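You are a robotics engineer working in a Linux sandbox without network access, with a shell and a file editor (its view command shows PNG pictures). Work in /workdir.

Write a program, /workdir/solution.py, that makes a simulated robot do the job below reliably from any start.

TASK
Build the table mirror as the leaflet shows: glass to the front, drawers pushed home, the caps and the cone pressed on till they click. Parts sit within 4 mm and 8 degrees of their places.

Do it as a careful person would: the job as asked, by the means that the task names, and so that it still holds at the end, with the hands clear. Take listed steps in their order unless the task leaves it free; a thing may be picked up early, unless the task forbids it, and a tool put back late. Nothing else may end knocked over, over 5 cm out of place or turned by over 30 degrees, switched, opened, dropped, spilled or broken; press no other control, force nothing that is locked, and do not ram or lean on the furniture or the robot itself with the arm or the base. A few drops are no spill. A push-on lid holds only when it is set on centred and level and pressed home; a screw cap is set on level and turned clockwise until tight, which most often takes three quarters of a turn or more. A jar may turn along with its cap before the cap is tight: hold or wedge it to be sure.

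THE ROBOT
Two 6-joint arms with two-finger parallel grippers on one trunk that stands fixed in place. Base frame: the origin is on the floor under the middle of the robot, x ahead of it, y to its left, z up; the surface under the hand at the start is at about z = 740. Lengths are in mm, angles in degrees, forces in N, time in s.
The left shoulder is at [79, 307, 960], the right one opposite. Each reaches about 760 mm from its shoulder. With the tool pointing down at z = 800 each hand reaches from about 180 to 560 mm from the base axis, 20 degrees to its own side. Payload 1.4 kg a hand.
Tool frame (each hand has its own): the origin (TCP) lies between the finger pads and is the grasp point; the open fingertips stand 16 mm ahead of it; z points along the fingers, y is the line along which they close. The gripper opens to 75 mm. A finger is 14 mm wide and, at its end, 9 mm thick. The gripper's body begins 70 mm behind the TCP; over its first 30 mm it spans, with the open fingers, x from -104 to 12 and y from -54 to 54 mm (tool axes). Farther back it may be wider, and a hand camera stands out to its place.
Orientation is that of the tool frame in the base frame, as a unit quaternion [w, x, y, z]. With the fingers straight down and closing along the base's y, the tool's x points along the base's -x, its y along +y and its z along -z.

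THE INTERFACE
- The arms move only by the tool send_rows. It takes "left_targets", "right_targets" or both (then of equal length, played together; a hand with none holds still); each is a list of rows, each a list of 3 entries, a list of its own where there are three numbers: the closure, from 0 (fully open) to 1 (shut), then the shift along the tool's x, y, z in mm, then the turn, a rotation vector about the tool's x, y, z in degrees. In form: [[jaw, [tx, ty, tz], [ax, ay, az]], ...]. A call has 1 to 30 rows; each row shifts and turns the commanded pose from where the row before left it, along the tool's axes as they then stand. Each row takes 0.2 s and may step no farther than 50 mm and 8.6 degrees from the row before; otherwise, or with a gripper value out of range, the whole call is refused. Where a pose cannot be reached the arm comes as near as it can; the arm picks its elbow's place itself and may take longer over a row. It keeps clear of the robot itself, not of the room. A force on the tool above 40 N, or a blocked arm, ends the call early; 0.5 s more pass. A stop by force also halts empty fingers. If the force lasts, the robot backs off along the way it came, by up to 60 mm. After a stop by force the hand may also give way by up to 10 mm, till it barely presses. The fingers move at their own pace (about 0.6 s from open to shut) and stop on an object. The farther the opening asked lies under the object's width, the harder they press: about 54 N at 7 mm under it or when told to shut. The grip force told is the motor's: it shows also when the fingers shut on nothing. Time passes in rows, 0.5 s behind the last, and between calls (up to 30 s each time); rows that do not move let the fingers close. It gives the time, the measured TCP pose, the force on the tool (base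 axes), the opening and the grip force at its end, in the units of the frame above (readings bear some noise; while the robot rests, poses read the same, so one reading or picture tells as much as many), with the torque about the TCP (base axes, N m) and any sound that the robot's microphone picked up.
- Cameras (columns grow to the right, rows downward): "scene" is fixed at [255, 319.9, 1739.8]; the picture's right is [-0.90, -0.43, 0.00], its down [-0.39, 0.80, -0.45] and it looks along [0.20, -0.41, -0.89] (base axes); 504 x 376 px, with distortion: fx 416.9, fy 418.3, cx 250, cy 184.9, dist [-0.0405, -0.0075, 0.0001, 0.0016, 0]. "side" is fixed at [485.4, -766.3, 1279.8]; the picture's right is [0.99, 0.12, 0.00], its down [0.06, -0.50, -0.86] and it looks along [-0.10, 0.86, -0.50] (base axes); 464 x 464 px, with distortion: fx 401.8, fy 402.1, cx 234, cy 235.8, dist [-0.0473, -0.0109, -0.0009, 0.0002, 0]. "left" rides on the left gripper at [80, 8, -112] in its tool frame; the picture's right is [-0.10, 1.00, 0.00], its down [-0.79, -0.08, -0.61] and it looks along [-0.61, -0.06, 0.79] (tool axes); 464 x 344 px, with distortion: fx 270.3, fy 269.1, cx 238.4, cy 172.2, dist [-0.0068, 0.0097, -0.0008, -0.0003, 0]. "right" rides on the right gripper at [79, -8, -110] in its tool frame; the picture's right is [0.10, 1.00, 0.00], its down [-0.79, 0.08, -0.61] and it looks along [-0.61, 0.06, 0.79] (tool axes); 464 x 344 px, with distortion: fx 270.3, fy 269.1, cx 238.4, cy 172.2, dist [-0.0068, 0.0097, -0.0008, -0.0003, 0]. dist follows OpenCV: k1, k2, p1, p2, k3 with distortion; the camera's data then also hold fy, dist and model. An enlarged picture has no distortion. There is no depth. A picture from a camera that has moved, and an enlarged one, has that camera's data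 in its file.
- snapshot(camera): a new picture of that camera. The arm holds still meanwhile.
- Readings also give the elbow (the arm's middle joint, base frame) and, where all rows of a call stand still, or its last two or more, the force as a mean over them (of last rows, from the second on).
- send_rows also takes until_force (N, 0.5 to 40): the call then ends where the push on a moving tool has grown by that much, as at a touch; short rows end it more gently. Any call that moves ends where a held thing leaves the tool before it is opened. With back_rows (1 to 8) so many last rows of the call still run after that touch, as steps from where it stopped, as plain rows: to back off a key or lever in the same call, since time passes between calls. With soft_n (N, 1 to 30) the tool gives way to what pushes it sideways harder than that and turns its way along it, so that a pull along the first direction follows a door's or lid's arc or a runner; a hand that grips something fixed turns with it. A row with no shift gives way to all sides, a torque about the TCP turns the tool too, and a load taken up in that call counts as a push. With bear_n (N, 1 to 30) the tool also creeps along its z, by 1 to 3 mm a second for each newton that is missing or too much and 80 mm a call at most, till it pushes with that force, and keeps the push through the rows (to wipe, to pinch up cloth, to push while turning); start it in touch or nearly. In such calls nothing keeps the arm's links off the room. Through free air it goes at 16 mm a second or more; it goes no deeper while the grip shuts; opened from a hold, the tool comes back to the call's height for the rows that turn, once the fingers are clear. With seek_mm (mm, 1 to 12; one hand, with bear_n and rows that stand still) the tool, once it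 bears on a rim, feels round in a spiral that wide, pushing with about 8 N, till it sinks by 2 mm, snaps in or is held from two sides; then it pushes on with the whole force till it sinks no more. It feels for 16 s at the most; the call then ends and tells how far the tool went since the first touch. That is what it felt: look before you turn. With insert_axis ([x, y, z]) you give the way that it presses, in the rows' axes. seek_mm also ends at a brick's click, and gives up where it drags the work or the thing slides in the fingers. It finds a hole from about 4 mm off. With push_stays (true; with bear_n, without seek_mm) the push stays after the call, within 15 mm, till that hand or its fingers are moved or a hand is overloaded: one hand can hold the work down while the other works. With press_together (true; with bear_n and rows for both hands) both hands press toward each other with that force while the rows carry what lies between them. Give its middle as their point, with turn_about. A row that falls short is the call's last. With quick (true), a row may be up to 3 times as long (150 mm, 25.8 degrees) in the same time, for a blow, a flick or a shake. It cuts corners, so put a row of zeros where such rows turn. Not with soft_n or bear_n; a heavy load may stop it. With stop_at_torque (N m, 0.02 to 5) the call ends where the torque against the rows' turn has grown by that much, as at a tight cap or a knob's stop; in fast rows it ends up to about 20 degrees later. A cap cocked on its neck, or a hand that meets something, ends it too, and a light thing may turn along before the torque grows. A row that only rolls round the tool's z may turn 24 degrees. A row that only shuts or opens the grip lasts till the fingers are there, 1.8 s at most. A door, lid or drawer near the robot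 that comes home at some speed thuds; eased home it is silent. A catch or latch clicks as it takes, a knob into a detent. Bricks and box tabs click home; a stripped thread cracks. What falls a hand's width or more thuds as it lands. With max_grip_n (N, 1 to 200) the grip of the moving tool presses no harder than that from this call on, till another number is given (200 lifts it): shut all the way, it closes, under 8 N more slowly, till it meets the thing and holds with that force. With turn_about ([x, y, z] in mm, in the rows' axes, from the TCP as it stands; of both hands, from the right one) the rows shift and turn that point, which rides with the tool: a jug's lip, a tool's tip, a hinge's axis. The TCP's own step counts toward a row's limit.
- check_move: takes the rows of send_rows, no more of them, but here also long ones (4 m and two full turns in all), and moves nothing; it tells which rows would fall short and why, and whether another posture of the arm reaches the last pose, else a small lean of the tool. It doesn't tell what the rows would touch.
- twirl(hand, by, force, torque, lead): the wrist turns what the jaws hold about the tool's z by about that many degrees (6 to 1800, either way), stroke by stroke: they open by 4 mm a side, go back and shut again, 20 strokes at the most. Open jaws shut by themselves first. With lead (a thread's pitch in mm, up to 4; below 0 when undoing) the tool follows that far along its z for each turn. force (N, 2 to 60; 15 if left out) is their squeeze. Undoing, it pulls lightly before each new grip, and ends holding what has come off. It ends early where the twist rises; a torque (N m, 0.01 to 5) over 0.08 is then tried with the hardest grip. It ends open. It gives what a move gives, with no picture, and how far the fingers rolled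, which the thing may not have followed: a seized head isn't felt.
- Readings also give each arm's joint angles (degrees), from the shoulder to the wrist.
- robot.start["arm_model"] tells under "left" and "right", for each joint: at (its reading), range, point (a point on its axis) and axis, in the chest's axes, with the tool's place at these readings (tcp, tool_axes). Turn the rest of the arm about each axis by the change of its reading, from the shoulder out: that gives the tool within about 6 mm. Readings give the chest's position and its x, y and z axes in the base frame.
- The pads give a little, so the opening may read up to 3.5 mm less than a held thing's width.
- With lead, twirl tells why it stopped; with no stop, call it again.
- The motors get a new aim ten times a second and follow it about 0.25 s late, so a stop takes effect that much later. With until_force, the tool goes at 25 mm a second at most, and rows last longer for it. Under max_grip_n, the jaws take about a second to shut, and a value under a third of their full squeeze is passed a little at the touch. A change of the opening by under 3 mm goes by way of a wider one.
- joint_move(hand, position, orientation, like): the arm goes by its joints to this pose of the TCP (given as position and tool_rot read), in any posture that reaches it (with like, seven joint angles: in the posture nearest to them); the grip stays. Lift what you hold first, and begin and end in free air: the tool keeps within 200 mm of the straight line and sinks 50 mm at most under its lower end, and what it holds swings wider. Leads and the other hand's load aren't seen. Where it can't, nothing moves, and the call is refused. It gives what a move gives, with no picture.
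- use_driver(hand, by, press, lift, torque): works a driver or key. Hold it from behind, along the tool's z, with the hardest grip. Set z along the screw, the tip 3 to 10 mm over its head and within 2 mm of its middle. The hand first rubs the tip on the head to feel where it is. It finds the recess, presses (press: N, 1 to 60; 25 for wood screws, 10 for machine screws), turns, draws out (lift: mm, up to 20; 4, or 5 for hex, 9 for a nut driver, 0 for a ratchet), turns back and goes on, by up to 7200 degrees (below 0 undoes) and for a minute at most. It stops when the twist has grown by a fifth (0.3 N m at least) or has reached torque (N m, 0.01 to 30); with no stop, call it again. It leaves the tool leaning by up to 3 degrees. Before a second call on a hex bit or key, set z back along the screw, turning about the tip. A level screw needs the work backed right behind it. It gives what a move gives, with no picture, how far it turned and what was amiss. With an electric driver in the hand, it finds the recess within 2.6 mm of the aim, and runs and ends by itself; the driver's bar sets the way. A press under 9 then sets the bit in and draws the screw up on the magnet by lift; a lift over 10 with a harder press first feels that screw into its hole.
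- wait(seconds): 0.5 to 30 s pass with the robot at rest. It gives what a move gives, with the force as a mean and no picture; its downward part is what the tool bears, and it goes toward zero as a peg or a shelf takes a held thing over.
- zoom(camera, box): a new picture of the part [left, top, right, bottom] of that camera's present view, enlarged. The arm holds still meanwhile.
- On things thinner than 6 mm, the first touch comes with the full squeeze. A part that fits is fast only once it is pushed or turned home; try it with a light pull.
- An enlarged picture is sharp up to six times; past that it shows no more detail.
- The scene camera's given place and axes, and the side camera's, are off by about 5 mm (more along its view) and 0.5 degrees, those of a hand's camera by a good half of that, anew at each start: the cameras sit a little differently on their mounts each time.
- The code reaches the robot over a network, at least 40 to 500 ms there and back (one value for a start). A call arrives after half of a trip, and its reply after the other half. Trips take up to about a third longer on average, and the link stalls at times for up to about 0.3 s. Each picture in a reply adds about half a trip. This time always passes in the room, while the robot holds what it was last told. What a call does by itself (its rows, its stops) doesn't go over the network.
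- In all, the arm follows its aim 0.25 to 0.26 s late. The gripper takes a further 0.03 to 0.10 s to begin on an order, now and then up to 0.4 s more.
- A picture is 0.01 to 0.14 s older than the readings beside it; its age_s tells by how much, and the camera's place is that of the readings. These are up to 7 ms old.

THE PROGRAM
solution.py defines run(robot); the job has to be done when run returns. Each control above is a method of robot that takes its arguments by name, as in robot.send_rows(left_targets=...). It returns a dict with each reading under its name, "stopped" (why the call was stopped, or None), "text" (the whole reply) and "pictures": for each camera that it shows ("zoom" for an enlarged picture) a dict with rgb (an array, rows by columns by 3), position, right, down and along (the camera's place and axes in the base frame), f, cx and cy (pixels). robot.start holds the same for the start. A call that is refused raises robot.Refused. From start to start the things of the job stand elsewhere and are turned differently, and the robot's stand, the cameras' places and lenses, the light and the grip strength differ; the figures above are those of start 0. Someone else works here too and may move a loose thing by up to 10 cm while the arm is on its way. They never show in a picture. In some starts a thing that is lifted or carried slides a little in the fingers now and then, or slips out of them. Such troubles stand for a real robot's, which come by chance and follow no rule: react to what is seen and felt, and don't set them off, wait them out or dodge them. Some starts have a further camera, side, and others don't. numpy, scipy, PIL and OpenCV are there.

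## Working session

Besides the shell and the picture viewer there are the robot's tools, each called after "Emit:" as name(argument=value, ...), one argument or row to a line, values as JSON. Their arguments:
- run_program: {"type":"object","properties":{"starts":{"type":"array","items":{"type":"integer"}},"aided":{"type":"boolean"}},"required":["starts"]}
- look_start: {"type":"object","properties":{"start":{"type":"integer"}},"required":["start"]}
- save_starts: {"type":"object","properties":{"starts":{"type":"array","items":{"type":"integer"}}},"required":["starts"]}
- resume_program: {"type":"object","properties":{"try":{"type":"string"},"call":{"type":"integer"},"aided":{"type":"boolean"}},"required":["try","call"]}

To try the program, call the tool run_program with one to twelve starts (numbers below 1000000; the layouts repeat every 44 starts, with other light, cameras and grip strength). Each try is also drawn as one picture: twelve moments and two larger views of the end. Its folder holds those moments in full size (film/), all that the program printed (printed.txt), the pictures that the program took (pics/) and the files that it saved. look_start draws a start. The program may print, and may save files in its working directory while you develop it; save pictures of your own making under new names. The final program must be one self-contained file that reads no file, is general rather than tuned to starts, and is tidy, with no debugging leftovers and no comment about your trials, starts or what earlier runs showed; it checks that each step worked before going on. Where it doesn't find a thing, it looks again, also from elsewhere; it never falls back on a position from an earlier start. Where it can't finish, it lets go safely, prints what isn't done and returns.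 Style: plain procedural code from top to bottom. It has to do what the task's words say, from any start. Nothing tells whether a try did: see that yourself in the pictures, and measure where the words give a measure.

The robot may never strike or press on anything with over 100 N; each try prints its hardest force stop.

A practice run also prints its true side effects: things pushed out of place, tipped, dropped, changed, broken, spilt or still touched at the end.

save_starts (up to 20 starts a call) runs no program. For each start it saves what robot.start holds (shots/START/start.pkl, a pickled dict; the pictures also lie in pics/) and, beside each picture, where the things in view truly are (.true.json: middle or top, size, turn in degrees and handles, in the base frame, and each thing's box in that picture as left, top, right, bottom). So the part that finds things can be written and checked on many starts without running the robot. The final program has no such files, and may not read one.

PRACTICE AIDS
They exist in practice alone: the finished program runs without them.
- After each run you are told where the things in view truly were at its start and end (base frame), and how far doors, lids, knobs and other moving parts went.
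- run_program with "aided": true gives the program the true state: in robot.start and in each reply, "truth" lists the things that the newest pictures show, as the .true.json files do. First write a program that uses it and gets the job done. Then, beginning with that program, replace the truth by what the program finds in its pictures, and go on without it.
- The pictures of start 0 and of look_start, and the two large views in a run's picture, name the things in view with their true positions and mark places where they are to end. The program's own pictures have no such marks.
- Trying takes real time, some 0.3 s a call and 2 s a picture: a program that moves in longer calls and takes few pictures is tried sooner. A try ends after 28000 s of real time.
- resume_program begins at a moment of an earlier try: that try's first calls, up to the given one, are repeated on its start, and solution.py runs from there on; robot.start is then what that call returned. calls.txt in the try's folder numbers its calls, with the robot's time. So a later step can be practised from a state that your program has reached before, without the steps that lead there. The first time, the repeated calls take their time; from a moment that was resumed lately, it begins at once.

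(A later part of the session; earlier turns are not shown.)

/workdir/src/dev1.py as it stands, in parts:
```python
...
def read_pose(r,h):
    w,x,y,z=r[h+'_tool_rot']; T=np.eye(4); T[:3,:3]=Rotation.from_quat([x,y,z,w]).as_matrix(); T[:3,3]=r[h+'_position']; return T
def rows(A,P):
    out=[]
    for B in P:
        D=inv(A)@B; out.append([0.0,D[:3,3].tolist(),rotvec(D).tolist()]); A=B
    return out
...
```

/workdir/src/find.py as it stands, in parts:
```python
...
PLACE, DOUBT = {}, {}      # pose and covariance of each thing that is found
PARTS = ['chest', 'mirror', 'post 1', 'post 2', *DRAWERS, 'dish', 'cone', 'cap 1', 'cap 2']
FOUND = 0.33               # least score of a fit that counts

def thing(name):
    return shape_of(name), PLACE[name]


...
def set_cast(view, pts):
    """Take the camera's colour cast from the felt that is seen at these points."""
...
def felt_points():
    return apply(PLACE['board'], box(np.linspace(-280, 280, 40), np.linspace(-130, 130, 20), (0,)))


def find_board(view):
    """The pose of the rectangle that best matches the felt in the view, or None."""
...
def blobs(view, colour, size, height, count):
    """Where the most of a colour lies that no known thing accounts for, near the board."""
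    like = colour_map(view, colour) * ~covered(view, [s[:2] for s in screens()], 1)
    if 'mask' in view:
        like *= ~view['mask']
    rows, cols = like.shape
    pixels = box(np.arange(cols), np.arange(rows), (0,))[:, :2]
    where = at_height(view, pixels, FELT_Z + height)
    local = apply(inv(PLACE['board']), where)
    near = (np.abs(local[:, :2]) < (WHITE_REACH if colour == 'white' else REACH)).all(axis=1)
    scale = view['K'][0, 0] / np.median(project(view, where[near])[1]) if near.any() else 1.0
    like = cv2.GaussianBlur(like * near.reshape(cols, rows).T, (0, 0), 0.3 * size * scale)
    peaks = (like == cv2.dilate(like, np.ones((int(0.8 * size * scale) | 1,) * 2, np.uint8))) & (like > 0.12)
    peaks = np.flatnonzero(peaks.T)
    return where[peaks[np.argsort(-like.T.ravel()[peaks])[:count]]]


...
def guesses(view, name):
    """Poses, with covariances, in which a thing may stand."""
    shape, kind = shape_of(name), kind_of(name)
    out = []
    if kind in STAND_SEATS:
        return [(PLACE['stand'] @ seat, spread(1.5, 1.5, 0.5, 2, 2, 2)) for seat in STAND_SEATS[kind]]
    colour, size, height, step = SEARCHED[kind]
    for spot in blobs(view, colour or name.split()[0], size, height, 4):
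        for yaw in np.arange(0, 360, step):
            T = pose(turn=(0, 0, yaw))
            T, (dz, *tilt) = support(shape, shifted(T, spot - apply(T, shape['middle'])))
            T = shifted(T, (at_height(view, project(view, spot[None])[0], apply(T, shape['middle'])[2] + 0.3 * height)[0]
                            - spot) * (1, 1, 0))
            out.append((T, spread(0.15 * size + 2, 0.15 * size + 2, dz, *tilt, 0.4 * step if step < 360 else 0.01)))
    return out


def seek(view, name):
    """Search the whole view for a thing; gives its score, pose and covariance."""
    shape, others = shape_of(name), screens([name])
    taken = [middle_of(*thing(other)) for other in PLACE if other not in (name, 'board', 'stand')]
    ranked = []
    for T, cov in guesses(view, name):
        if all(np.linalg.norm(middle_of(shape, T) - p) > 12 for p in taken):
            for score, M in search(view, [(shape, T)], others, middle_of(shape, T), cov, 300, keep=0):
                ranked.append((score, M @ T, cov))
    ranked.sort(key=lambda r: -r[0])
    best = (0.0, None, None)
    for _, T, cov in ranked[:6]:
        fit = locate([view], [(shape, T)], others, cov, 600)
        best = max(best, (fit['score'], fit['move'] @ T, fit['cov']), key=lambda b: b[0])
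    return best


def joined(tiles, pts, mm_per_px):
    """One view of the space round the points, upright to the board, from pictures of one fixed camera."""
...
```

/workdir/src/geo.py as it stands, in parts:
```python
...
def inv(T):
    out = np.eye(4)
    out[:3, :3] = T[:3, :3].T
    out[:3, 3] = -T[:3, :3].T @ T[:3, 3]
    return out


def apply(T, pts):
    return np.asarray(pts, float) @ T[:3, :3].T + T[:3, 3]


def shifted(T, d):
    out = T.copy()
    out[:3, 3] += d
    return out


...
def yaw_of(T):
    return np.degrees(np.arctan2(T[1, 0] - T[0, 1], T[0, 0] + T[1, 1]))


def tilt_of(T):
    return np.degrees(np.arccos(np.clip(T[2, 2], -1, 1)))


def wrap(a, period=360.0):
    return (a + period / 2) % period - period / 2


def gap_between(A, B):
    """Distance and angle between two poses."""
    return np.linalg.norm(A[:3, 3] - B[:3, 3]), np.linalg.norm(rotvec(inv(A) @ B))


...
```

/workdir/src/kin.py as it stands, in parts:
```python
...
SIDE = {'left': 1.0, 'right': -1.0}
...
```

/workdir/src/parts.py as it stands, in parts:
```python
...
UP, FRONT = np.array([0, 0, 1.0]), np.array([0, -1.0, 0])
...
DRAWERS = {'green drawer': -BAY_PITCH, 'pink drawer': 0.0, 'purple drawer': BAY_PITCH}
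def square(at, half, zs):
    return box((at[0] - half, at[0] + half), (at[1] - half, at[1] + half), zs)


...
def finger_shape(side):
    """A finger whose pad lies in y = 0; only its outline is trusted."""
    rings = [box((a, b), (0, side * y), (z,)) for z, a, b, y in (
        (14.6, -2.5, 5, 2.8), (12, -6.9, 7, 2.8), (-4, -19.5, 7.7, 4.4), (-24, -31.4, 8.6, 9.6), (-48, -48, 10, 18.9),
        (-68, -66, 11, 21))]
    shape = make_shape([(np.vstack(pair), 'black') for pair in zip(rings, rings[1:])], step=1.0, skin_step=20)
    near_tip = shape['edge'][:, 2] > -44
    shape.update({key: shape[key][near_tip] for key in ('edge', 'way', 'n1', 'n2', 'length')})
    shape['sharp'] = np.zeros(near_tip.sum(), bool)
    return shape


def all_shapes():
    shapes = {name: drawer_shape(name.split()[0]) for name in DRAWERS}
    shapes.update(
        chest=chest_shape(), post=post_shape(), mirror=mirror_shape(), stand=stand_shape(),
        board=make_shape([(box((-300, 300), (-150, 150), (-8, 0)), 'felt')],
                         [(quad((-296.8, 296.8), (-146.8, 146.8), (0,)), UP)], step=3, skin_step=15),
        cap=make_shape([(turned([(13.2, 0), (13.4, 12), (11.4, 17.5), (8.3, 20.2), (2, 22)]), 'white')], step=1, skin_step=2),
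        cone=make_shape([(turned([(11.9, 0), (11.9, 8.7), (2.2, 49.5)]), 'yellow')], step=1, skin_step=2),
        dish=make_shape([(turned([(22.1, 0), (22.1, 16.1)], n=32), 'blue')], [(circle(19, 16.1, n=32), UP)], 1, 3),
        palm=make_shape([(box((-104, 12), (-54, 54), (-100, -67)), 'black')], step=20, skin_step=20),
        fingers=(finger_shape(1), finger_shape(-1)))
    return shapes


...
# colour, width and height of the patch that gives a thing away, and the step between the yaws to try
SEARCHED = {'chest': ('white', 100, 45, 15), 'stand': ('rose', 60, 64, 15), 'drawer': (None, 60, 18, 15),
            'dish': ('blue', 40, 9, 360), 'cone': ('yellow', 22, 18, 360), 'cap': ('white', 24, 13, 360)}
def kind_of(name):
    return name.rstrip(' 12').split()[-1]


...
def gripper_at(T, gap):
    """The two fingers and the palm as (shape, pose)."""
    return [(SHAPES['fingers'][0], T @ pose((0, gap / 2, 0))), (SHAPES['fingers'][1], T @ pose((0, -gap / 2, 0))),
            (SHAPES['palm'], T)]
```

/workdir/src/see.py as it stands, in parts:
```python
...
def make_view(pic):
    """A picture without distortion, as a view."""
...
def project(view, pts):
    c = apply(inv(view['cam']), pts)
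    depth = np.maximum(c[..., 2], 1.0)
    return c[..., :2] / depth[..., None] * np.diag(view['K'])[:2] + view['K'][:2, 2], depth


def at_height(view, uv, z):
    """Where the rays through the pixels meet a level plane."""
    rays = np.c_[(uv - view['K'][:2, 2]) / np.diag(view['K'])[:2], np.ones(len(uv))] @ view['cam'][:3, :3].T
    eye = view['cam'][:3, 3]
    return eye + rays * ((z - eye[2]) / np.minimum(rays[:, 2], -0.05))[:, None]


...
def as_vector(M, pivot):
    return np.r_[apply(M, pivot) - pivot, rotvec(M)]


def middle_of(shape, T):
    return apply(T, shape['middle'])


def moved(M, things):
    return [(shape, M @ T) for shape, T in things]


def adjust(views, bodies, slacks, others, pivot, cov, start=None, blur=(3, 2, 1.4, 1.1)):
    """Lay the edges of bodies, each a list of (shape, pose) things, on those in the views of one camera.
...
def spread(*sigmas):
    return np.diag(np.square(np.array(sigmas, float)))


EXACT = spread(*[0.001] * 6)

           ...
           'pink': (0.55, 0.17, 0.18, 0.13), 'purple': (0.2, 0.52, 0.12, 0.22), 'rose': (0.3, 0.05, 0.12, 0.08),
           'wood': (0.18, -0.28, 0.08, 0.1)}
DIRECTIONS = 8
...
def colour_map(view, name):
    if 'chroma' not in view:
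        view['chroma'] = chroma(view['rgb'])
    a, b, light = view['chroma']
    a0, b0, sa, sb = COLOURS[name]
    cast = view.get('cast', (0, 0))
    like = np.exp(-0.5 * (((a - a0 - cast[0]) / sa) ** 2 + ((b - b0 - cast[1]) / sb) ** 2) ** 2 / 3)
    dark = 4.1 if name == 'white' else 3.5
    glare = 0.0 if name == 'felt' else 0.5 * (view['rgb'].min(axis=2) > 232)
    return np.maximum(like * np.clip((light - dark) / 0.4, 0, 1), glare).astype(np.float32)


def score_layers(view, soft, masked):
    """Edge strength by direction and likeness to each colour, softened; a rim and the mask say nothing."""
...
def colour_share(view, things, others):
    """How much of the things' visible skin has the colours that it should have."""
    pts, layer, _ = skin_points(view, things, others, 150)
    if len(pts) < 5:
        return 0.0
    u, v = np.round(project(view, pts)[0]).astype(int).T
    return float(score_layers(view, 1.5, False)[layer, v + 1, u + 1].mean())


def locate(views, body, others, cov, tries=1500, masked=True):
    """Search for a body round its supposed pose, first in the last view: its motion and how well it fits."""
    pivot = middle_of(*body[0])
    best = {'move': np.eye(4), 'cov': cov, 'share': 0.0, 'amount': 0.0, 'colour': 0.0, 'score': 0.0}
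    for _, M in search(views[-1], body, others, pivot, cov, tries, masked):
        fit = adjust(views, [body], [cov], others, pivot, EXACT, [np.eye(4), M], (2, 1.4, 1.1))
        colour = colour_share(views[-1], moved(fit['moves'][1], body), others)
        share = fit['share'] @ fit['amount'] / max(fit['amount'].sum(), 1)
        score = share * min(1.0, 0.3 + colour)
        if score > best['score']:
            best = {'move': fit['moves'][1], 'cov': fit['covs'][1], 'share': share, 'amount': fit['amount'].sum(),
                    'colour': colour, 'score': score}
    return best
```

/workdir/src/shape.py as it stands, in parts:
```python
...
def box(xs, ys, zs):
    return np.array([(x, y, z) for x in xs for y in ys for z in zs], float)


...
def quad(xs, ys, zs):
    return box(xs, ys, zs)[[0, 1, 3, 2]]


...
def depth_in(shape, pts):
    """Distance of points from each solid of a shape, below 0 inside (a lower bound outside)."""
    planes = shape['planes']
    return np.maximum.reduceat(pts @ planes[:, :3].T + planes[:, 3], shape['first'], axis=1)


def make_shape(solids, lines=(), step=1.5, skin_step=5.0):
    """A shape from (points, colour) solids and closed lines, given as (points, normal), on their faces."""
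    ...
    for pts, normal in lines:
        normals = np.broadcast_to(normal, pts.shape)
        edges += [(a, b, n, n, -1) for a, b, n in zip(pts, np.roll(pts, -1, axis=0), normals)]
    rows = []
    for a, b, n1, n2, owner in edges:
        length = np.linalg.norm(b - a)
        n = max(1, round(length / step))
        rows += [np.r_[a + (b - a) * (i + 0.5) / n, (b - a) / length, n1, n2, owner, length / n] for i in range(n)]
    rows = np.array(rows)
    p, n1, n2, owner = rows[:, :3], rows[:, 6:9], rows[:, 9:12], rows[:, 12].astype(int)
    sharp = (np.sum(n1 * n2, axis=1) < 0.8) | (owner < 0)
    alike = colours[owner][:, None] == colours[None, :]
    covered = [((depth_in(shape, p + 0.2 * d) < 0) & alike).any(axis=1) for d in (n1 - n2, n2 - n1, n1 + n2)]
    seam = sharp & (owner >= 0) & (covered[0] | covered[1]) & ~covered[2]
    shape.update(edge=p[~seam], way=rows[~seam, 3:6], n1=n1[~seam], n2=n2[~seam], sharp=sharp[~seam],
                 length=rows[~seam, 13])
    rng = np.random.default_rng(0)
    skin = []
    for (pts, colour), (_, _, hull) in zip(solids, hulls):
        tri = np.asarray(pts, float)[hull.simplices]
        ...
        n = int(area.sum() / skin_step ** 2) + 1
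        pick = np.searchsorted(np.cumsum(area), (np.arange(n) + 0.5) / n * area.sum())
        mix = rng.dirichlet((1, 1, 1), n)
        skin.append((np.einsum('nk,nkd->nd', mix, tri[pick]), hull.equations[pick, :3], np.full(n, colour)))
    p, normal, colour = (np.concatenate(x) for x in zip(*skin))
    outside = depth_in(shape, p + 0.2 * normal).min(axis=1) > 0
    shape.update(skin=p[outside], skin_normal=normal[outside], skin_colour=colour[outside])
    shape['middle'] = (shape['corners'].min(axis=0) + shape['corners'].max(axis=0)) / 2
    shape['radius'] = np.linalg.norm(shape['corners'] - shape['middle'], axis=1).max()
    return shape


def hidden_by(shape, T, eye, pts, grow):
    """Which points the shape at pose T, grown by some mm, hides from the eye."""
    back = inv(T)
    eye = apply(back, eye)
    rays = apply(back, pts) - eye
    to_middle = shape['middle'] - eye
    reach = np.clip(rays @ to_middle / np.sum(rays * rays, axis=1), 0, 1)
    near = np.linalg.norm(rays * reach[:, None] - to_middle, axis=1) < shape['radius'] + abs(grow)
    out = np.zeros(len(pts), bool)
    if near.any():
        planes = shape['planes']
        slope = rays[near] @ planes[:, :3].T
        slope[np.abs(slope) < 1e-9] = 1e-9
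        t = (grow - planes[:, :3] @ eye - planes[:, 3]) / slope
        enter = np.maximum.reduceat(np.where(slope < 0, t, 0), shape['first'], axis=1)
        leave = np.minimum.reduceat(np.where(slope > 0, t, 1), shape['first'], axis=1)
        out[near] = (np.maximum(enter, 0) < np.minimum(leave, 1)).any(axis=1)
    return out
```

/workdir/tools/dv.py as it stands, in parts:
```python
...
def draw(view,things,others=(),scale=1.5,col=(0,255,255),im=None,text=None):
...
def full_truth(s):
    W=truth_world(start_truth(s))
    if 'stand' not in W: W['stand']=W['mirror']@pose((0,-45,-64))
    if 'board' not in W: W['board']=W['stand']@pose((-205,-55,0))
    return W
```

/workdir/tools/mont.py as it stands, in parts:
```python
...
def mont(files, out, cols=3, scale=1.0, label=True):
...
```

View /workdir/v/a.png

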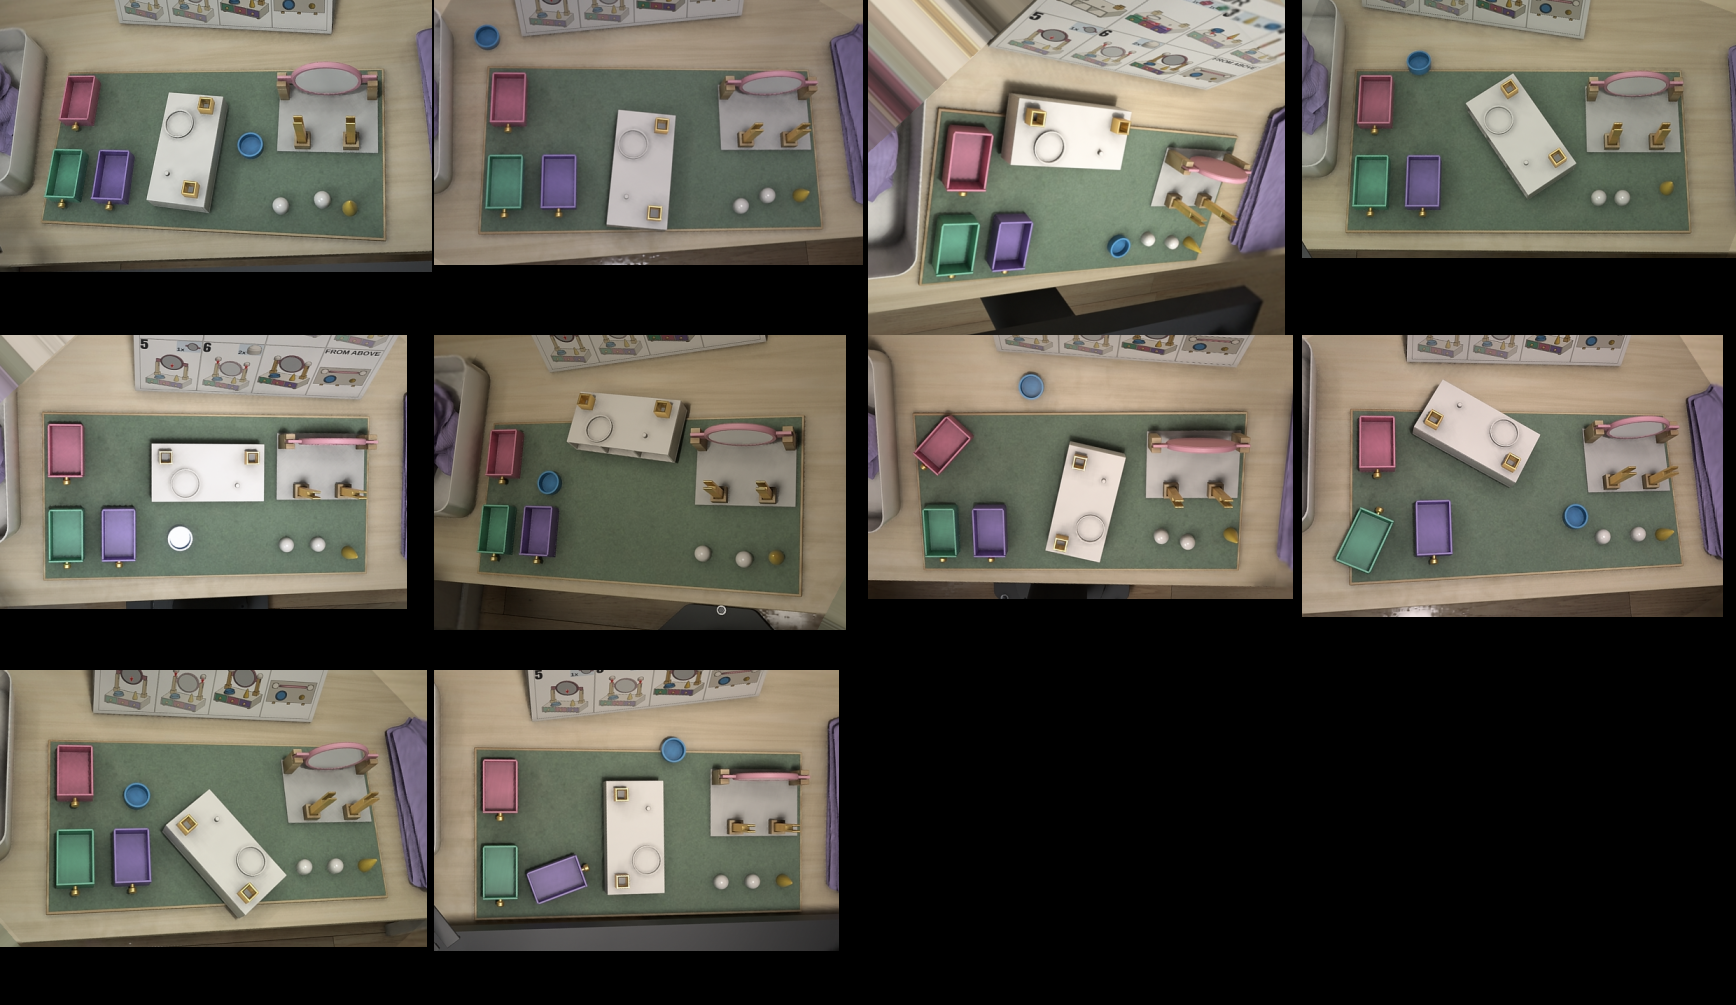

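View /workdir/v/b.png

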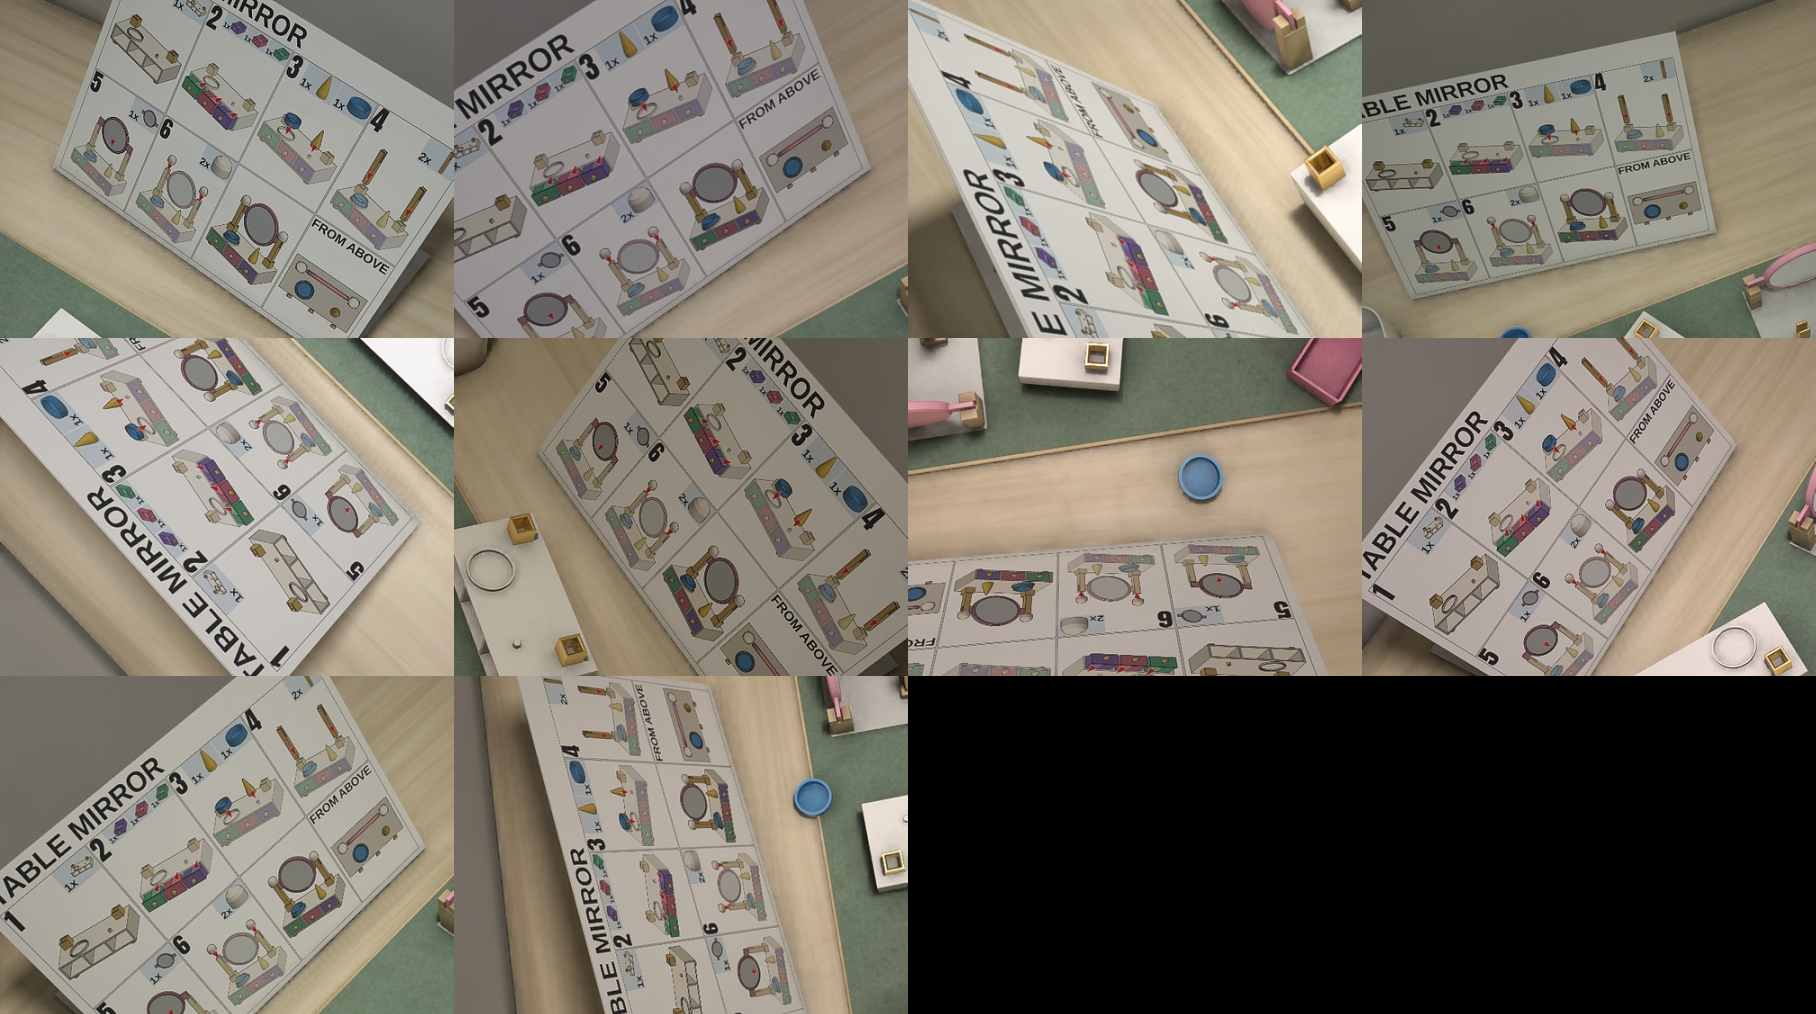

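```bash
cd /workdir && python3 - <<'E'
s=open('/workdir/src/find.py').read()
s=s.replace('''            T = shifted(T, (at_height(view, project(view, spot[None])[0], apply(T, shape['middle'])[2] + 0.3 * height)[0]
                            - spot) * (1, 1, 0))
''','')
open('/workdir/src/find.py','w').write(s)
s=open('/workdir/src/parts.py').read()
s=s.replace("'stand': ('rose', 60, 64, 15)","'stand': ('white', 110, 4, 15)")
open('/workdir/src/parts.py','w').write(s)
E
cat > tools/t_find.py <<'E'
import sys; sys.path.insert(0,'/workdir/tools')
from dv import *
from find import *
ims=[]
for s in map(int,sys.argv[1:]):
    L=pickle.load(open(f'runs/006_start{s}/log.pkl','rb')); W=full_truth(s); PLACE.clear(); t0=time.time()
    wide=make_view(L['wide']); B=find_board(wide); PLACE['board']=B
    v=joined([wide]+[make_view(t) for t in L['tiles']],apply(B,np.vstack([box((-370,370),(-200,280),(0,)),box((-300,300),(-150,150),(130,))])),1.2)
    set_cast(v,felt_points())
    fit=adjust([v],[[thing('board')]],[spread(10,10,.05,.02,.02,2)],[],v['cam'][:3,3],spread(5,5,9,.5,.5,.5))
    v['cam']=inv(fit['moves'][0])@v['cam']; PLACE['board']=fit['moves'][1]@B
    out=f"{s} b{fit['share'][0]:.2f}"
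    for name in ['chest',*DRAWERS,'stand','mirror','post 1','post 2','dish','cone','cap 1','cap 2']:
        sc,T,cov=seek(v,name)
        if T is None: out+=f' {name[:4]} NONE'; continue
        if sc>0.2: PLACE[name]=T
        C=W['board']@inv(PLACE['board'])
        e=min((np.linalg.norm((C@T)[:2,3]-W[n][:2,3]),abs(wrap(yaw_of(C@T)-yaw_of(W[n])))) for n in W if n.rstrip(' 12')==name.rstrip(' 12'))
        out+=f" |{name[:4]} {sc:.2f} {e[0]:.1f}"+(f" {e[1]:.0f}d" if kind_of(name) in('chest','drawer','stand') else '')+(f' t{tilt_of(T):.0f}' if tilt_of(T)>1.5 else '')
    print(out,round(time.time()-t0,1))
    ims.append(draw(v,[thing(n) for n in PLACE],scale=1))
mont(ims,'v/a.png',3,1)
E
python3 tools/t_find.py 1 2 3 4 5 7 8 10 12 16
```

```text
1 b0.73 |ches 0.84 0.9 0d |gree 0.73 0.3 0d |pink 0.74 1.7 0d |purp 0.82 89.1 180d |stan 0.71 2.8 0d |mirr 0.79 3.3 t2 |post 0.75 4.7 |post 0.72 6.3 t4 |dish 0.95 2.1 |cone 0.88 3.5 |cap  0.78 2.3 |cap  0.77 3.7 6.5
2 b0.65 |ches 0.81 1.8 0d t4 |gree 0.69 86.2 180d |pink 0.70 87.3 180d |purp 0.80 86.3 180d |stan 0.65 2.7 0d |mirr 0.79 2.5 t2 |post 0.64 2.3 |post 0.63 2.4 |dish 0.65 5.5 |cone 0.91 3.7 |cap  0.80 3.6 |cap  0.75 3.4 5.5
3 b0.60 |ches 0.81 6.5 0d t6 |gree 0.62 5.4 0d |pink 0.78 6.2 0d |purp 0.68 7.7 0d |stan 0.57 3.8 0d |mirr 0.75 3.9 |post 0.67 4.3 |post 0.66 3.8 |dish 0.77 4.9 |cone 0.90 4.2 |cap  0.78 3.2 |cap  0.74 4.1 5.9
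4 b0.75 |ches 0.77 0.9 0d |gree 0.76 3.5 0d |pink 0.78 4.1 0d |purp 0.78 4.1 0d |stan 0.65 3.4 0d |mirr 0.81 3.6 |post 0.69 4.0 t2 |post 0.66 3.4 |dish 0.74 4.0 t24 |cone 0.82 3.9 |cap  0.82 1.4 |cap  0.82 1.5 4.7
5 b0.74 |ches 0.75 2.0 0d |gree 0.83 6.6 0d |pink 0.77 5.6 0d |purp 0.81 5.6 0d |stan 0.69 0.4 0d |mirr 0.90 1.3 |post 0.56 4.9 t3 |post 0.53 2.8 t3 |dish 0.57 3.5 |cone 0.90 3.4 |cap  0.31 290.0 |cap  0.25 287.9 7.0
7 b0.55 |ches 0.84 8.0 0d t7 |gree 0.73 2.4 1d |pink 0.81 2.2 0d |purp 0.82 1.8 0d |stan 0.76 5.1 0d |mirr 0.85 6.0 |post 0.70 3.7 t2 |post 0.60 5.7 |dish 0.84 2.3 |cone 0.84 6.8 |cap  0.76 5.7 |cap  0.74 5.7 7.4
8 b0.77 |ches 0.75 1.1 0d |gree 0.74 6.1 1d |pink 0.77 4.4 0d |purp 0.75 4.3 0d |stan 0.66 2.9 0d |mirr 0.82 3.7 |post 0.74 3.6 |post 0.65 4.1 |dish 0.50 4.6 |cone 0.93 4.1 |cap  0.78 3.7 |cap  0.71 3.0 5.7
10 b0.55 |ches 0.74 2.7 0d t2 |gree 0.87 4.9 0d t4 |pink 0.80 4.1 0d |purp 0.82 5.5 0d |stan 0.67 4.6 0d |mirr 0.80 5.1 t3 |post 0.72 6.6 t3 |post 0.59 6.0 |dish 0.92 3.8 |cone 0.94 4.9 |cap  0.72 4.4 |cap  0.61 4.6 6.6
12 b0.61 |ches 0.74 0.8 0d t3 |gree 0.80 6.2 0d |pink 0.78 3.9 0d |purp 0.84 5.2 0d |stan 0.64 4.9 0d |mirr 0.77 5.9 t2 |post 0.72 7.1 t3 |post 0.68 5.7 t2 |dish 0.92 1.3 |cone 0.94 5.6 |cap  0.67 4.8 |cap  0.58 5.5 8.5
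16 b0.71 |ches 0.77 2.8 0d |gree 0.81 3.2 0d |pink 0.84 4.3 0d |purp 0.73 2.8 1d |stan 0.71 4.4 0d |mirr 0.78 5.6 |post 0.79 2.5 |post 0.58 2.7 |dish 0.80 6.1 t8 |cone 0.92 4.0 |cap  0.65 7.1 |cap  0.65 4.5 8.8
```

```bash
cd /workdir && python3 - <<'E'
s=open('/workdir/src/parts.py').read()
s=s.replace("""        board=make_shape([(box((-300, 300), (-150, 150), (-8, 0)), 'felt')],
                         [(quad((-296.8, 296.8), (-146.8, 146.8), (0,)), UP)], step=3, skin_step=15),""","""        board=make_shape([(box((-296.8, 296.8), (-146.8, 146.8), (-0.1, 0)), 'felt')], step=3, skin_step=15),""")
open('/workdir/src/parts.py','w').write(s)
s=open('/workdir/src/see.py').read()
s=s.replace("""    return float(score_layers(view, 1.5, False)[layer, v + 1, u + 1].mean())""","""    like = score_layers(view, 1.5, False)[layer, v + 1, u + 1]
    return float(np.average(like, weights=np.bincount(layer)[layer] ** -0.7))""")
s=s.replace("score = share * min(1.0, 0.3 + colour)","score = share * (0.3 + 0.7 * colour)")
open('/workdir/src/see.py','w').write(s)
s=open('/workdir/src/find.py').read()
s=s.replace("""    for _, T, cov in ranked[:6]:
        fit = locate([view], [(shape, T)], others, cov, 600)
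""","""    tried = []
    for _, T, cov in ranked:
        if len(tried) == 5 or any(np.less(gap_between(T, other), (8, 25)).all() for other in tried):
            continue
        tried.append(T)
        fit = locate([view], [(shape, T)], others, cov, 600)
        if VERBOSE: print(name, T[:3,3], round(yaw_of(T)), {k:round(float(v),2) for k,v in fit.items() if k not in ('move','cov')})
""")
s=s.replace("FOUND = 0.33 ","VERBOSE = False\nFOUND = 0.33 ")
open('/workdir/src/find.py','w').write(s)
E
python3 tools/t_find.py 1 2 3 4 5 7 8 10 12 16; sed -i 's/^VERBOSE = False/VERBOSE = True/' src/find.py;  python3 tools/t_find.py 5 | grep -E '^(cap|dish|purp)'; sed -i 's/^VERBOSE = True/VERBOSE = False/' src/find.py
```

```text
1 b0.92 |ches 0.74 1.5 0d |gree 0.56 2.2 0d |pink 0.62 1.9 0d |purp 0.71 1.6 0d |stan 0.56 1.5 0d |mirr 0.70 1.1 t2 |post 0.65 1.6 |post 0.59 5.9 t4 |dish 0.75 0.4 |cone 0.77 1.1 |cap  0.69 0.3 |cap  0.62 1.4 7.3
2 b0.96 |ches 0.75 3.7 0d t4 |gree 0.60 2.0 0d |pink 0.62 2.1 0d |purp 0.71 1.4 0d |stan 0.58 1.8 0d |mirr 0.71 1.5 t2 |post 0.67 2.8 |post 0.59 5.1 t3 |dish 0.47 2.5 |cone 0.77 1.5 |cap  0.69 1.3 |cap  0.59 1.2 5.7
3 b0.77 |ches 0.69 4.7 0d t7 |gree 0.45 3.8 0d |pink 0.58 2.5 0d |purp 0.48 2.6 0d |stan 0.45 1.9 0d |mirr 0.60 3.2 |post 0.65 2.6 t2 |post 0.59 2.2 |dish 0.66 0.5 |cone 0.77 2.2 |cap  0.65 2.3 |cap  0.62 1.6 6.6
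4 b0.96 |ches 0.79 0.5 0d |gree 0.69 0.9 0d |pink 0.73 1.4 0d |purp 0.68 1.3 0d |stan 0.59 2.5 0d |mirr 0.72 3.0 t2 |post 0.63 2.8 t2 |post 0.62 2.8 t2 |dish 0.65 2.5 t25 |cone 0.69 2.8 |cap  0.70 2.0 |cap  0.70 2.2 5.5
5 b0.96 |ches 0.65 1.3 0d |gree 0.62 2.3 0d |pink 0.65 1.1 0d |purp 0.63 2.3 0d |stan 0.55 0.8 0d |mirr 0.79 1.8 t2 |post 0.59 2.0 t3 |post 0.55 5.7 t5 |dish 0.46 0.8 |cone 0.76 1.5 |cap  0.41 287.0 |cap  0.27 289.7 6.0
7 b0.76 |ches 0.78 4.9 0d t7 |gree 0.54 3.5 0d |pink 0.64 3.2 0d |purp 0.71 1.1 0d |stan 0.62 1.2 0d |mirr 0.72 1.8 |post 0.48 2.2 |post 0.48 3.3 t3 |dish 0.72 2.2 |cone 0.63 2.4 |cap  0.71 2.1 |cap  0.68 2.1 5.8
8 b0.94 |ches 0.69 1.0 0d |gree 0.57 1.7 0d |pink 0.66 1.2 0d |purp 0.61 0.9 0d |stan 0.55 1.3 0d |mirr 0.75 2.1 |post 0.60 0.2 t2 |post 0.57 3.4 |dish 0.42 1.4 |cone 0.80 1.9 |cap  0.67 1.0 |cap  0.55 1.2 5.2
10 b0.82 |ches 0.78 0.9 0d |gree 0.73 3.9 0d t6 |pink 0.73 1.0 0d |purp 0.67 1.6 0d |stan 0.57 1.4 0d |mirr 0.67 1.7 t3 |post 0.67 0.5 |post 0.63 1.7 |dish 0.73 0.7 |cone 0.79 0.8 |cap  0.61 0.8 |cap  0.51 0.7 5.2
12 b0.90 |ches 0.78 1.4 1d |gree 0.75 1.3 0d |pink 0.78 0.7 0d |purp 0.68 1.5 0d |stan 0.54 1.4 0d |mirr 0.70 1.7 |post 0.62 0.6 |post 0.61 1.2 |dish 0.78 0.4 |cone 0.83 1.1 |cap  0.58 1.0 |cap  0.54 1.0 6.7
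16 b0.86 |ches 0.65 2.5 0d |gree 0.69 0.3 0d |pink 0.79 1.3 0d |purp 0.55 6.0 1d |stan 0.57 3.1 0d |mirr 0.76 3.4 |post 0.66 3.0 t3 |post 0.55 2.7 t3 |dish 0.67 4.0 t10 |cone 0.73 3.4 |cap  0.61 3.6 |cap  0.61 3.5 6.6
purple drawer [278.39 196.67 747.84] -92 {'share': 0.85, 'amount': 125.0, 'colour': 0.63, 'score': 0.63}
purple drawer [366.02 194.46 748.02] 89 {'share': 0.73, 'amount': 118.0, 'colour': 0.42, 'score': 0.43}
purple drawer [368.96 181.95 747.64] 77 {'share': 0.71, 'amount': 118.5, 'colour': 0.42, 'score': 0.42}
purple drawer [282.02 185.23 748.11] -81 {'share': 0.83, 'amount': 125.0, 'colour': 0.63, 'score': 0.61}
purple drawer [341.99 256.5  748.03] 176 {'share': 0.55, 'amount': 115.5, 'colour': 0.39, 'score': 0.32}
dish [308.26  87.85 748.  ] 0 {'share': 0.8, 'amount': 43.5, 'colour': 0.4, 'score': 0.46}
cap 1 [ 570.4  -223.85  739.98] 0 {'share': 0.27, 'amount': 17.0, 'colour': 0.98, 'score': 0.27}
cap 1 [ 571.36 -168.31  739.95] 0 {'share': 0.42, 'amount': 17.0, 'colour': 0.97, 'score': 0.41}
cap 1 [576.96 -57.57 740.18] 0 {'share': 0.18, 'amount': 17.0, 'colour': 0.95, 'score': 0.17}
cap 1 [583.56  57.6  740.06] 0 {'share': 0.19, 'amount': 17.0, 'colour': 0.96, 'score': 0.19}
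cap 2 [ 570.4  -223.85  739.98] 0 {'share': 0.27, 'amount': 17.0, 'colour': 0.98, 'score': 0.27}
cap 2 [576.96 -57.57 740.18] 0 {'share': 0.18, 'amount': 17.0, 'colour': 0.95, 'score': 0.17}
cap 2 [583.56  57.6  740.06] 0 {'share': 0.19, 'amount': 17.0, 'colour': 0.96, 'score': 0.19}
cap 2 [588.2  147.14 740.34] 0 {'share': 0.26, 'amount': 17.0, 'colour': 0.94, 'score': 0.24}
```

```bash
cd /workdir && df -h . | tail -1 && python3 - <<'E'
import pickle
L=pickle.load(open('runs/006_start1/log.pkl','rb'))
print({k:v for k,v in L['keys'].items() if k!='text'}); print(L['keys']['text'][:1500])
E
python3 - <<'E'
s=open('/workdir/src/shape.py').read()
s=s.replace("""    rows = np.array(rows)
    p, n1, n2, owner""","""    rows = np.array(rows)
    probes = np.vstack([shape['corners'], rows[rows[:, 12] >= 0, :3]])
    shape['probes'] = probes[np.unique(np.round(probes / 5), axis=0, return_index=True)[1]]
    p, n1, n2, owner""")
s+='''

def distance_to(shape, T, pts, far=40.0):
    """Least distance of the points from the shape at pose T, up to far."""
    local = apply(inv(T), pts)
    local = local[(np.abs(local - shape['middle']) < shape['half'] + far).all(axis=1)]
    return min(far, depth_in(shape, local).min()) if len(local) else far


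def distance_between(a, b, far=40.0):
    """Distance between two (shape, pose) things, up to far; below 0 where they overlap."""
    if np.linalg.norm(middle_of(*a) - middle_of(*b)) > a[0]['radius'] + b[0]['radius'] + far:
        return far
    return min(distance_to(*one, apply(other[1], other[0]['probes']), far) for one, other in ((a, b), (b, a)))
'''
s=s.replace("""    shape['radius'] = np.linalg.norm(""","""    shape['half'] = np.ptp(shape['corners'], axis=0) / 2
    shape['radius'] = np.linalg.norm(""")
s=s.replace('''def hidden_by(''','''def middle_of(shape, T):
    return apply(T, shape['middle'])


def moved(M, things):
    return [(shape, M @ T) for shape, T in things]


def hidden_by(''')
open('/workdir/src/shape.py','w').write(s)
s=open('/workdir/src/see.py').read()
s=s.replace('''def middle_of(shape, T):
    return apply(T, shape['middle'])


def moved(M, things):
    return [(shape, M @ T) for shape, T in things]


''','')
s=s.replace('''EXACT = spread(''','''def cov_about(cov, T, point):
    """A covariance of motions in the frame T, as one in base axes about the point."""
    J = block_diag(T[:3, :3], T[:3, :3])
    J[:3, 3:] = np.radians(np.cross(T[:3, :3].T, point - T[:3, 3])).T
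    return J @ cov @ J.T


EXACT = spread(''')
s=s.replace("""           'wood': (0.18, -0.28, 0.08, 0.1)}""","""           'wood': (0.18, -0.28, 0.08, 0.1), 'black': (0.0, 0.0, 0.12, 0.16)}""")
s=s.replace("""    dark = 4.1 if name == 'white' else 3.5
""","""    if name == 'black':
        return np.maximum(like * np.clip((4.6 - light) / 0.4, 0, 1), light < 3.3).astype(np.float32)
    dark = 4.1 if name == 'white' else 3.5
""")
open('/workdir/src/see.py','w').write(s)
s=open('/workdir/src/parts.py').read()
s=s.replace("""    shape = make_shape([(np.vstack(pair), 'black') for pair in zip(rings, rings[1:])], step=1.0, skin_step=20)
""","""    heel = box((-102, 11), (0, side * 21), (-68, -52))
    shape = make_shape([(np.vstack(pair), 'black') for pair in zip(rings, rings[1:])] + [(heel, '')], step=1.0)
""")
s=s.replace("""        palm=make_shape([(box((-104, 12), (-54, 54), (-100, -67)), 'black')], step=20, skin_step=20),
""","""        palm=make_shape([(box((-104, 12), (-54, 54), (-100, -67)), ''), (square((-44, 0), 30, (-205, -100)), ''),
                         (box((-14, 85), (-14, 14), (-132, -120)), '')], step=5, skin_step=30),
        camera=make_shape([(square((0, 0), 13, (-26, 0)), '')], step=5),
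""")
open('/workdir/src/parts.py','w').write(s)
s=open('/workdir/src/find.py').read()
s=s.replace("""    like = cv2.GaussianBlur(like * near.reshape(cols, rows).T, (0, 0), 0.3 * size * scale)
""","""    fine, coarse = (cv2.GaussianBlur(like, (0, 0), s * size * scale) for s in (0.3, 0.8))
    like = (fine - 0.8 * coarse) * near.reshape(cols, rows).T
""").replace("like > 0.12","like > 0.06").replace("size, height, 4):","size, height, 3 if step < 360 else 8):")
open('/workdir/src/find.py','w').write(s)
E
python3 tools/t_find.py 3 5 8 12
cat > /tmp/t.py <<'E'
import sys; sys.path.insert(0,'/workdir/tools')
from dv import *
from find import *
X=pickle.load(open('v/X.pkl','rb')); print(type(X), list(X)[:8])
from dev1 import read_pose
ims=[]
for s in (0,5,17):
    L=pickle.load(open(f'runs/005_start{s}/log.pkl','rb'))
    for h in SIDE:
        for e in L:
            if e['cam']!=h or e['tag'] not in('wide','fingers') : continue
            v=make_view(e['pic']); T=read_pose(e['read'],h); v['cam']=inv(T)@v['told']; gap=e['read'][h+'_finger_gap']
            g=gripper_at(np.eye(4),gap)
            fit=locate([v],g[:2],[g[2]+(2,)],cov_about(spread(3,3,3,.3,.3,.3),v['cam'],middle_of(*g[0])),2000,False)
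            d=as_vector(inv(fit['move']),np.zeros(3))
            if e['tag']=='fingers' or gap<70 or len(ims)%1==0 and np.random.rand()<0.3: print(s,h,e['tag'][:4],gap,d,f"{fit['share']:.2f} {fit['colour']:.2f}")
E
python3 /tmp/t.py
```

```text
/dev/vda        252G  1.9G   80G   3% /
{'stopped': None, 'taken': ''}
taken
3 b0.77 |ches 0.69 4.6 0d t7 |gree 0.47 3.6 0d |pink 0.58 2.5 0d |purp 0.47 3.4 0d |stan 0.45 1.9 0d |mirr 0.60 3.2 |post 0.65 2.6 t2 |post 0.59 2.2 |dish 0.66 0.5 |cone 0.80 2.3 |cap  0.65 2.3 |cap  0.62 1.6 9.2
5 b0.96 |ches 0.64 1.3 0d |gree 0.62 2.6 0d |pink 0.65 1.1 0d |purp 0.63 2.3 0d |stan 0.55 0.8 0d |mirr 0.79 1.8 t2 |post 0.59 1.9 t3 |post 0.54 5.7 t5 |dish 0.46 0.8 |cone 0.76 1.5 |cap  0.68 0.7 |cap  0.57 3.2 8.2
8 b0.94 |ches 0.67 0.9 0d |gree 0.57 1.7 0d |pink 0.66 1.2 0d |purp 0.61 1.2 0d |stan 0.56 1.6 0d |mirr 0.78 2.3 |post 0.66 0.7 |post 0.58 6.3 t3 |dish 0.42 1.4 |cone 0.80 1.9 |cap  0.67 1.0 |cap  0.55 1.2 9.3
12 b0.90 |ches 0.77 1.1 0d |gree 0.63 4.1 0d |pink 0.78 0.7 0d |purp 0.68 1.5 0d |stan 0.54 1.6 0d |mirr 0.70 2.2 |post 0.65 1.4 |post 0.62 0.7 |dish 0.78 0.4 |cone 0.83 1.1 |cap  0.58 1.0 |cap  0.54 1.0 11.0
<class 'dict'> [(0, 'left'), (0, 'right'), (5, 'left'), (5, 'right'), (17, 'left'), (17, 'right'), (1, 'left'), (1, 'right')]
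0 left wide 74.9 [ 1.27  1.07 -0.72 -0.21 -0.05  0.1 ] 0.95 0.96
0 left wide 74.9 [ 1.73  1.27 -0.4  -0.21 -0.04  0.1 ] 0.95 0.95
0 left wide 74.9 [ 1.24  0.92 -0.37 -0.22 -0.04  0.11] 0.95 0.97
0 left wide 74.9 [ 1.52  1.04 -0.71 -0.21 -0.05  0.1 ] 0.95 0.95
0 left fing 74.9 [ 1.63  1.07 -1.11 -0.27 -0.14  0.19] 0.91 0.99
0 left wide 58.1 [ 1.12  0.83 -0.39 -0.18 -0.    0.07] 0.96 0.94
0 left fing 58.1 [ 1.32  0.86 -1.36 -0.3  -0.04  0.18] 0.92 0.97
0 left wide 41.3 [ 0.69  0.88  0.2  -0.13  0.01  0.03] 0.92 0.95
0 left wide 27.0 [-0.09  0.93  1.18 -0.19  0.02  0.03] 0.89 0.96
0 left fing 27.0 [ 0.33  0.96  0.3  -0.4   0.01  0.06] 0.86 0.96
0 left wide 14.1 [-0.87  0.88  0.93 -0.21  0.01 -0.11] 0.88 0.95
0 left wide 0.0 [ 1.02  0.82 -0.01 -0.06  0.04 -0.01] 0.74 0.92
0 left fing 0.0 [ 1.65  0.84 -1.05 -0.13  0.09 -0.  ] 0.72 0.95
0 right wide 75.0 [ 4.32 -1.05 -7.12  0.06 -0.06 -0.04] 0.94 0.94
0 right wide 75.0 [ 3.32 -1.72 -6.89  0.09 -0.06 -0.04] 0.90 0.94
0 right fing 75.0 [ 4.76 -1.25 -8.82  0.12 -0.14 -0.07] 0.92 0.97
0 right wide 58.2 [ 3.43 -0.87 -6.19  0.07 -0.01 -0.03] 0.90 0.92
0 right fing 58.2 [ 4.01 -1.2  -8.3   0.2  -0.03 -0.11] 0.91 0.97
0 right wide 41.0 [ 2.35 -0.68 -4.47  0.05  0.01 -0.01] 0.90 0.97
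0 right wide 26.9 [ 0.08 -0.58 -1.53  0.1   0.04  0.01] 0.86 0.96
0 right fing 26.9 [ 1.5  -0.92 -4.8   0.25  0.06  0.03] 0.83 0.95
0 right wide 14.0 [-1.51 -0.39 -0.32  0.12  0.01  0.1 ] 0.88 0.95
0 right wide 0.0 [-0.21 -0.55 -0.81  0.03  0.02 -0.  ] 0.71 0.98
0 right fing 0.0 [ 0.13 -0.62 -1.7   0.06  0.06  0.02] 0.65 0.96
5 left wide 75.0 [-0.77 -0.31  0.89 -0.16 -0.03  0.12] 0.95 0.95
5 left wide 75.0 [-0.73  0.28  0.75 -0.17 -0.05  0.11] 0.96 0.94
5 left fing 75.0 [-0.86  0.09  0.47 -0.21 -0.14  0.16] 0.92 0.98
5 left wide 58.0 [-1.62 -0.19  1.46 -0.14 -0.01  0.09] 0.94 0.95
5 left fing 58.0 [-1.5  -0.15  0.62 -0.26 -0.01  0.23] 0.91 0.97
5 left wide 41.0 [-1.5  -0.55  2.2  -0.1   0.02  0.04] 0.93 0.91
5 left wide 27.1 [-2.45 -0.53  2.13 -0.1  -0.    0.02] 0.82 0.94
5 left fing 27.1 [-2.47 -0.56  2.12 -0.21  0.02  0.08] 0.82 0.95
5 left wide 14.0 [-1.55 -0.14  0.43 -0.12 -0.03 -0.05] 0.76 0.94
5 left wide 0.1 [-0.08 -0.03 -0.42 -0.    0.01 -0.01] 0.70 0.93
5 left fing 0.1 [ 0.35  0.01 -1.19 -0.    0.05 -0.02] 0.65 0.93
5 left wide 75.2 [-0.81 -0.14  0.51 -0.17 -0.05  0.12] 0.96 0.95
5 right wide 75.0 [-2.38  2.53 -0.31  0.04 -0.09 -0.1 ] 0.91 0.95
5 right wide 75.0 [-2.51  2.26 -0.21 -0.02 -0.08 -0.05] 0.92 0.94
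5 right wide 75.0 [-2.08  1.78 -0.2  -0.03 -0.04 -0.04] 0.97 0.93
5 right fing 75.0 [-2.1   2.76 -0.74  0.09 -0.16 -0.14] 0.86 0.99
5 right wide 58.3 [-2.27  2.76 -0.58  0.03 -0.07 -0.1 ] 0.91 0.96
5 right fing 58.3 [-2.2   2.6  -1.08  0.1  -0.07 -0.15] 0.91 0.98
5 right wide 40.9 [-3.05  3.08  1.16 -0.02 -0.01 -0.04] 0.93 0.97
5 right wide 27.1 [-3.27  2.32  0.51  0.01 -0.02 -0.01] 0.84 0.95
5 right fing 27.1 [-3.3   2.23  0.52  0.08  0.01  0.06] 0.85 0.96
5 right wide 13.8 [-3.72  1.85 -0.01  0.01 -0.04 -0.05] 0.80 0.95
5 right wide 0.0 [-1.03  1.69 -1.57 -0.    0.01 -0.03] 0.68 0.94
5 right fing 0.0 [-0.5   1.6  -2.6   0.04  0.07 -0.04] 0.64 0.94
5 right wide 75.1 [-1.96  3.25 -0.91 -0.02 -0.09 -0.09] 0.97 0.95
17 left wide 74.9 [-1.34 -0.63 -2.94 -0.09 -0.1   0.08] 0.94 0.91
17 left wide 74.9 [-1.77 -0.57 -2.9  -0.07 -0.09  0.08] 0.95 0.92
17 left wide 74.9 [-1.54 -0.51 -2.78 -0.09 -0.07  0.07] 0.96 0.92
17 left wide 74.9 [-1.82 -0.7  -2.62 -0.11 -0.07  0.08] 0.91 0.87
17 left fing 74.9 [-1.51  0.03 -4.11 -0.17 -0.21  0.16] 0.93 0.94
17 left wide 58.0 [-2.2  -0.45 -2.17 -0.11 -0.04  0.07] 0.95 0.91
17 left fing 58.0 [-1.83 -0.42 -3.76 -0.22 -0.04  0.18] 0.93 0.96
17 left wide 40.9 [-3.03 -0.35 -1.08 -0.12  0.    0.05] 0.92 0.86
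17 left wide 27.0 [-3.58 -0.46  0.32 -0.15 -0.01 -0.01] 0.83 0.90
17 left fing 27.0 [-2.95 -0.44 -1.44 -0.33  0.04 -0.04] 0.82 0.93
17 left wide 13.9 [-4.18 -0.76 -0.83 -0.12 -0.06  0.02] 0.73 0.94
17 left wide 0.0 [-2.49 -0.86 -1.84  0.   -0.04  0.01] 0.59 0.97
17 left fing 0.0 [-2.22 -0.96 -2.54 -0.02 -0.02  0.01] 0.65 0.98
17 right wide 75.1 [-1.63 -2.32  0.37  0.03 -0.08  0.04] 0.96 0.77
17 right wide 75.1 [-1.7  -2.69  0.61  0.09 -0.08  0.03] 0.96 0.81
17 right wide 75.1 [-1.51 -3.1   0.22  0.03 -0.07  0.05] 0.94 0.80
17 right fing 75.1 [-1.72 -2.29 -0.26  0.11 -0.15 -0.01] 0.91 0.83
17 right wide 57.9 [-1.67 -2.83  1.44  0.06 -0.01 -0.  ] 0.95 0.63
17 right fing 57.9 [-1.64 -3.15  0.62  0.17 -0.05 -0.09] 0.92 0.64
17 right wide 41.1 [-2.16 -2.63  1.7   0.05  0.01  0.05] 0.94 0.74
17 right wide 27.0 [-3.21 -2.75  2.18  0.07 -0.01  0.08] 0.80 0.79
17 right fing 27.0 [-3.39 -2.83  2.35  0.09  0.    0.1 ] 0.83 0.85
17 right wide 14.0 [-2.5  -2.35  1.51  0.14 -0.    0.18] 0.80 0.83
17 right wide 0.2 [-0.03 -3.1  -0.53  0.07  0.03  0.05] 0.69 0.88
17 right fing 0.2 [ 0.41 -3.3  -1.71  0.09  0.08  0.07] 0.66 0.71
```

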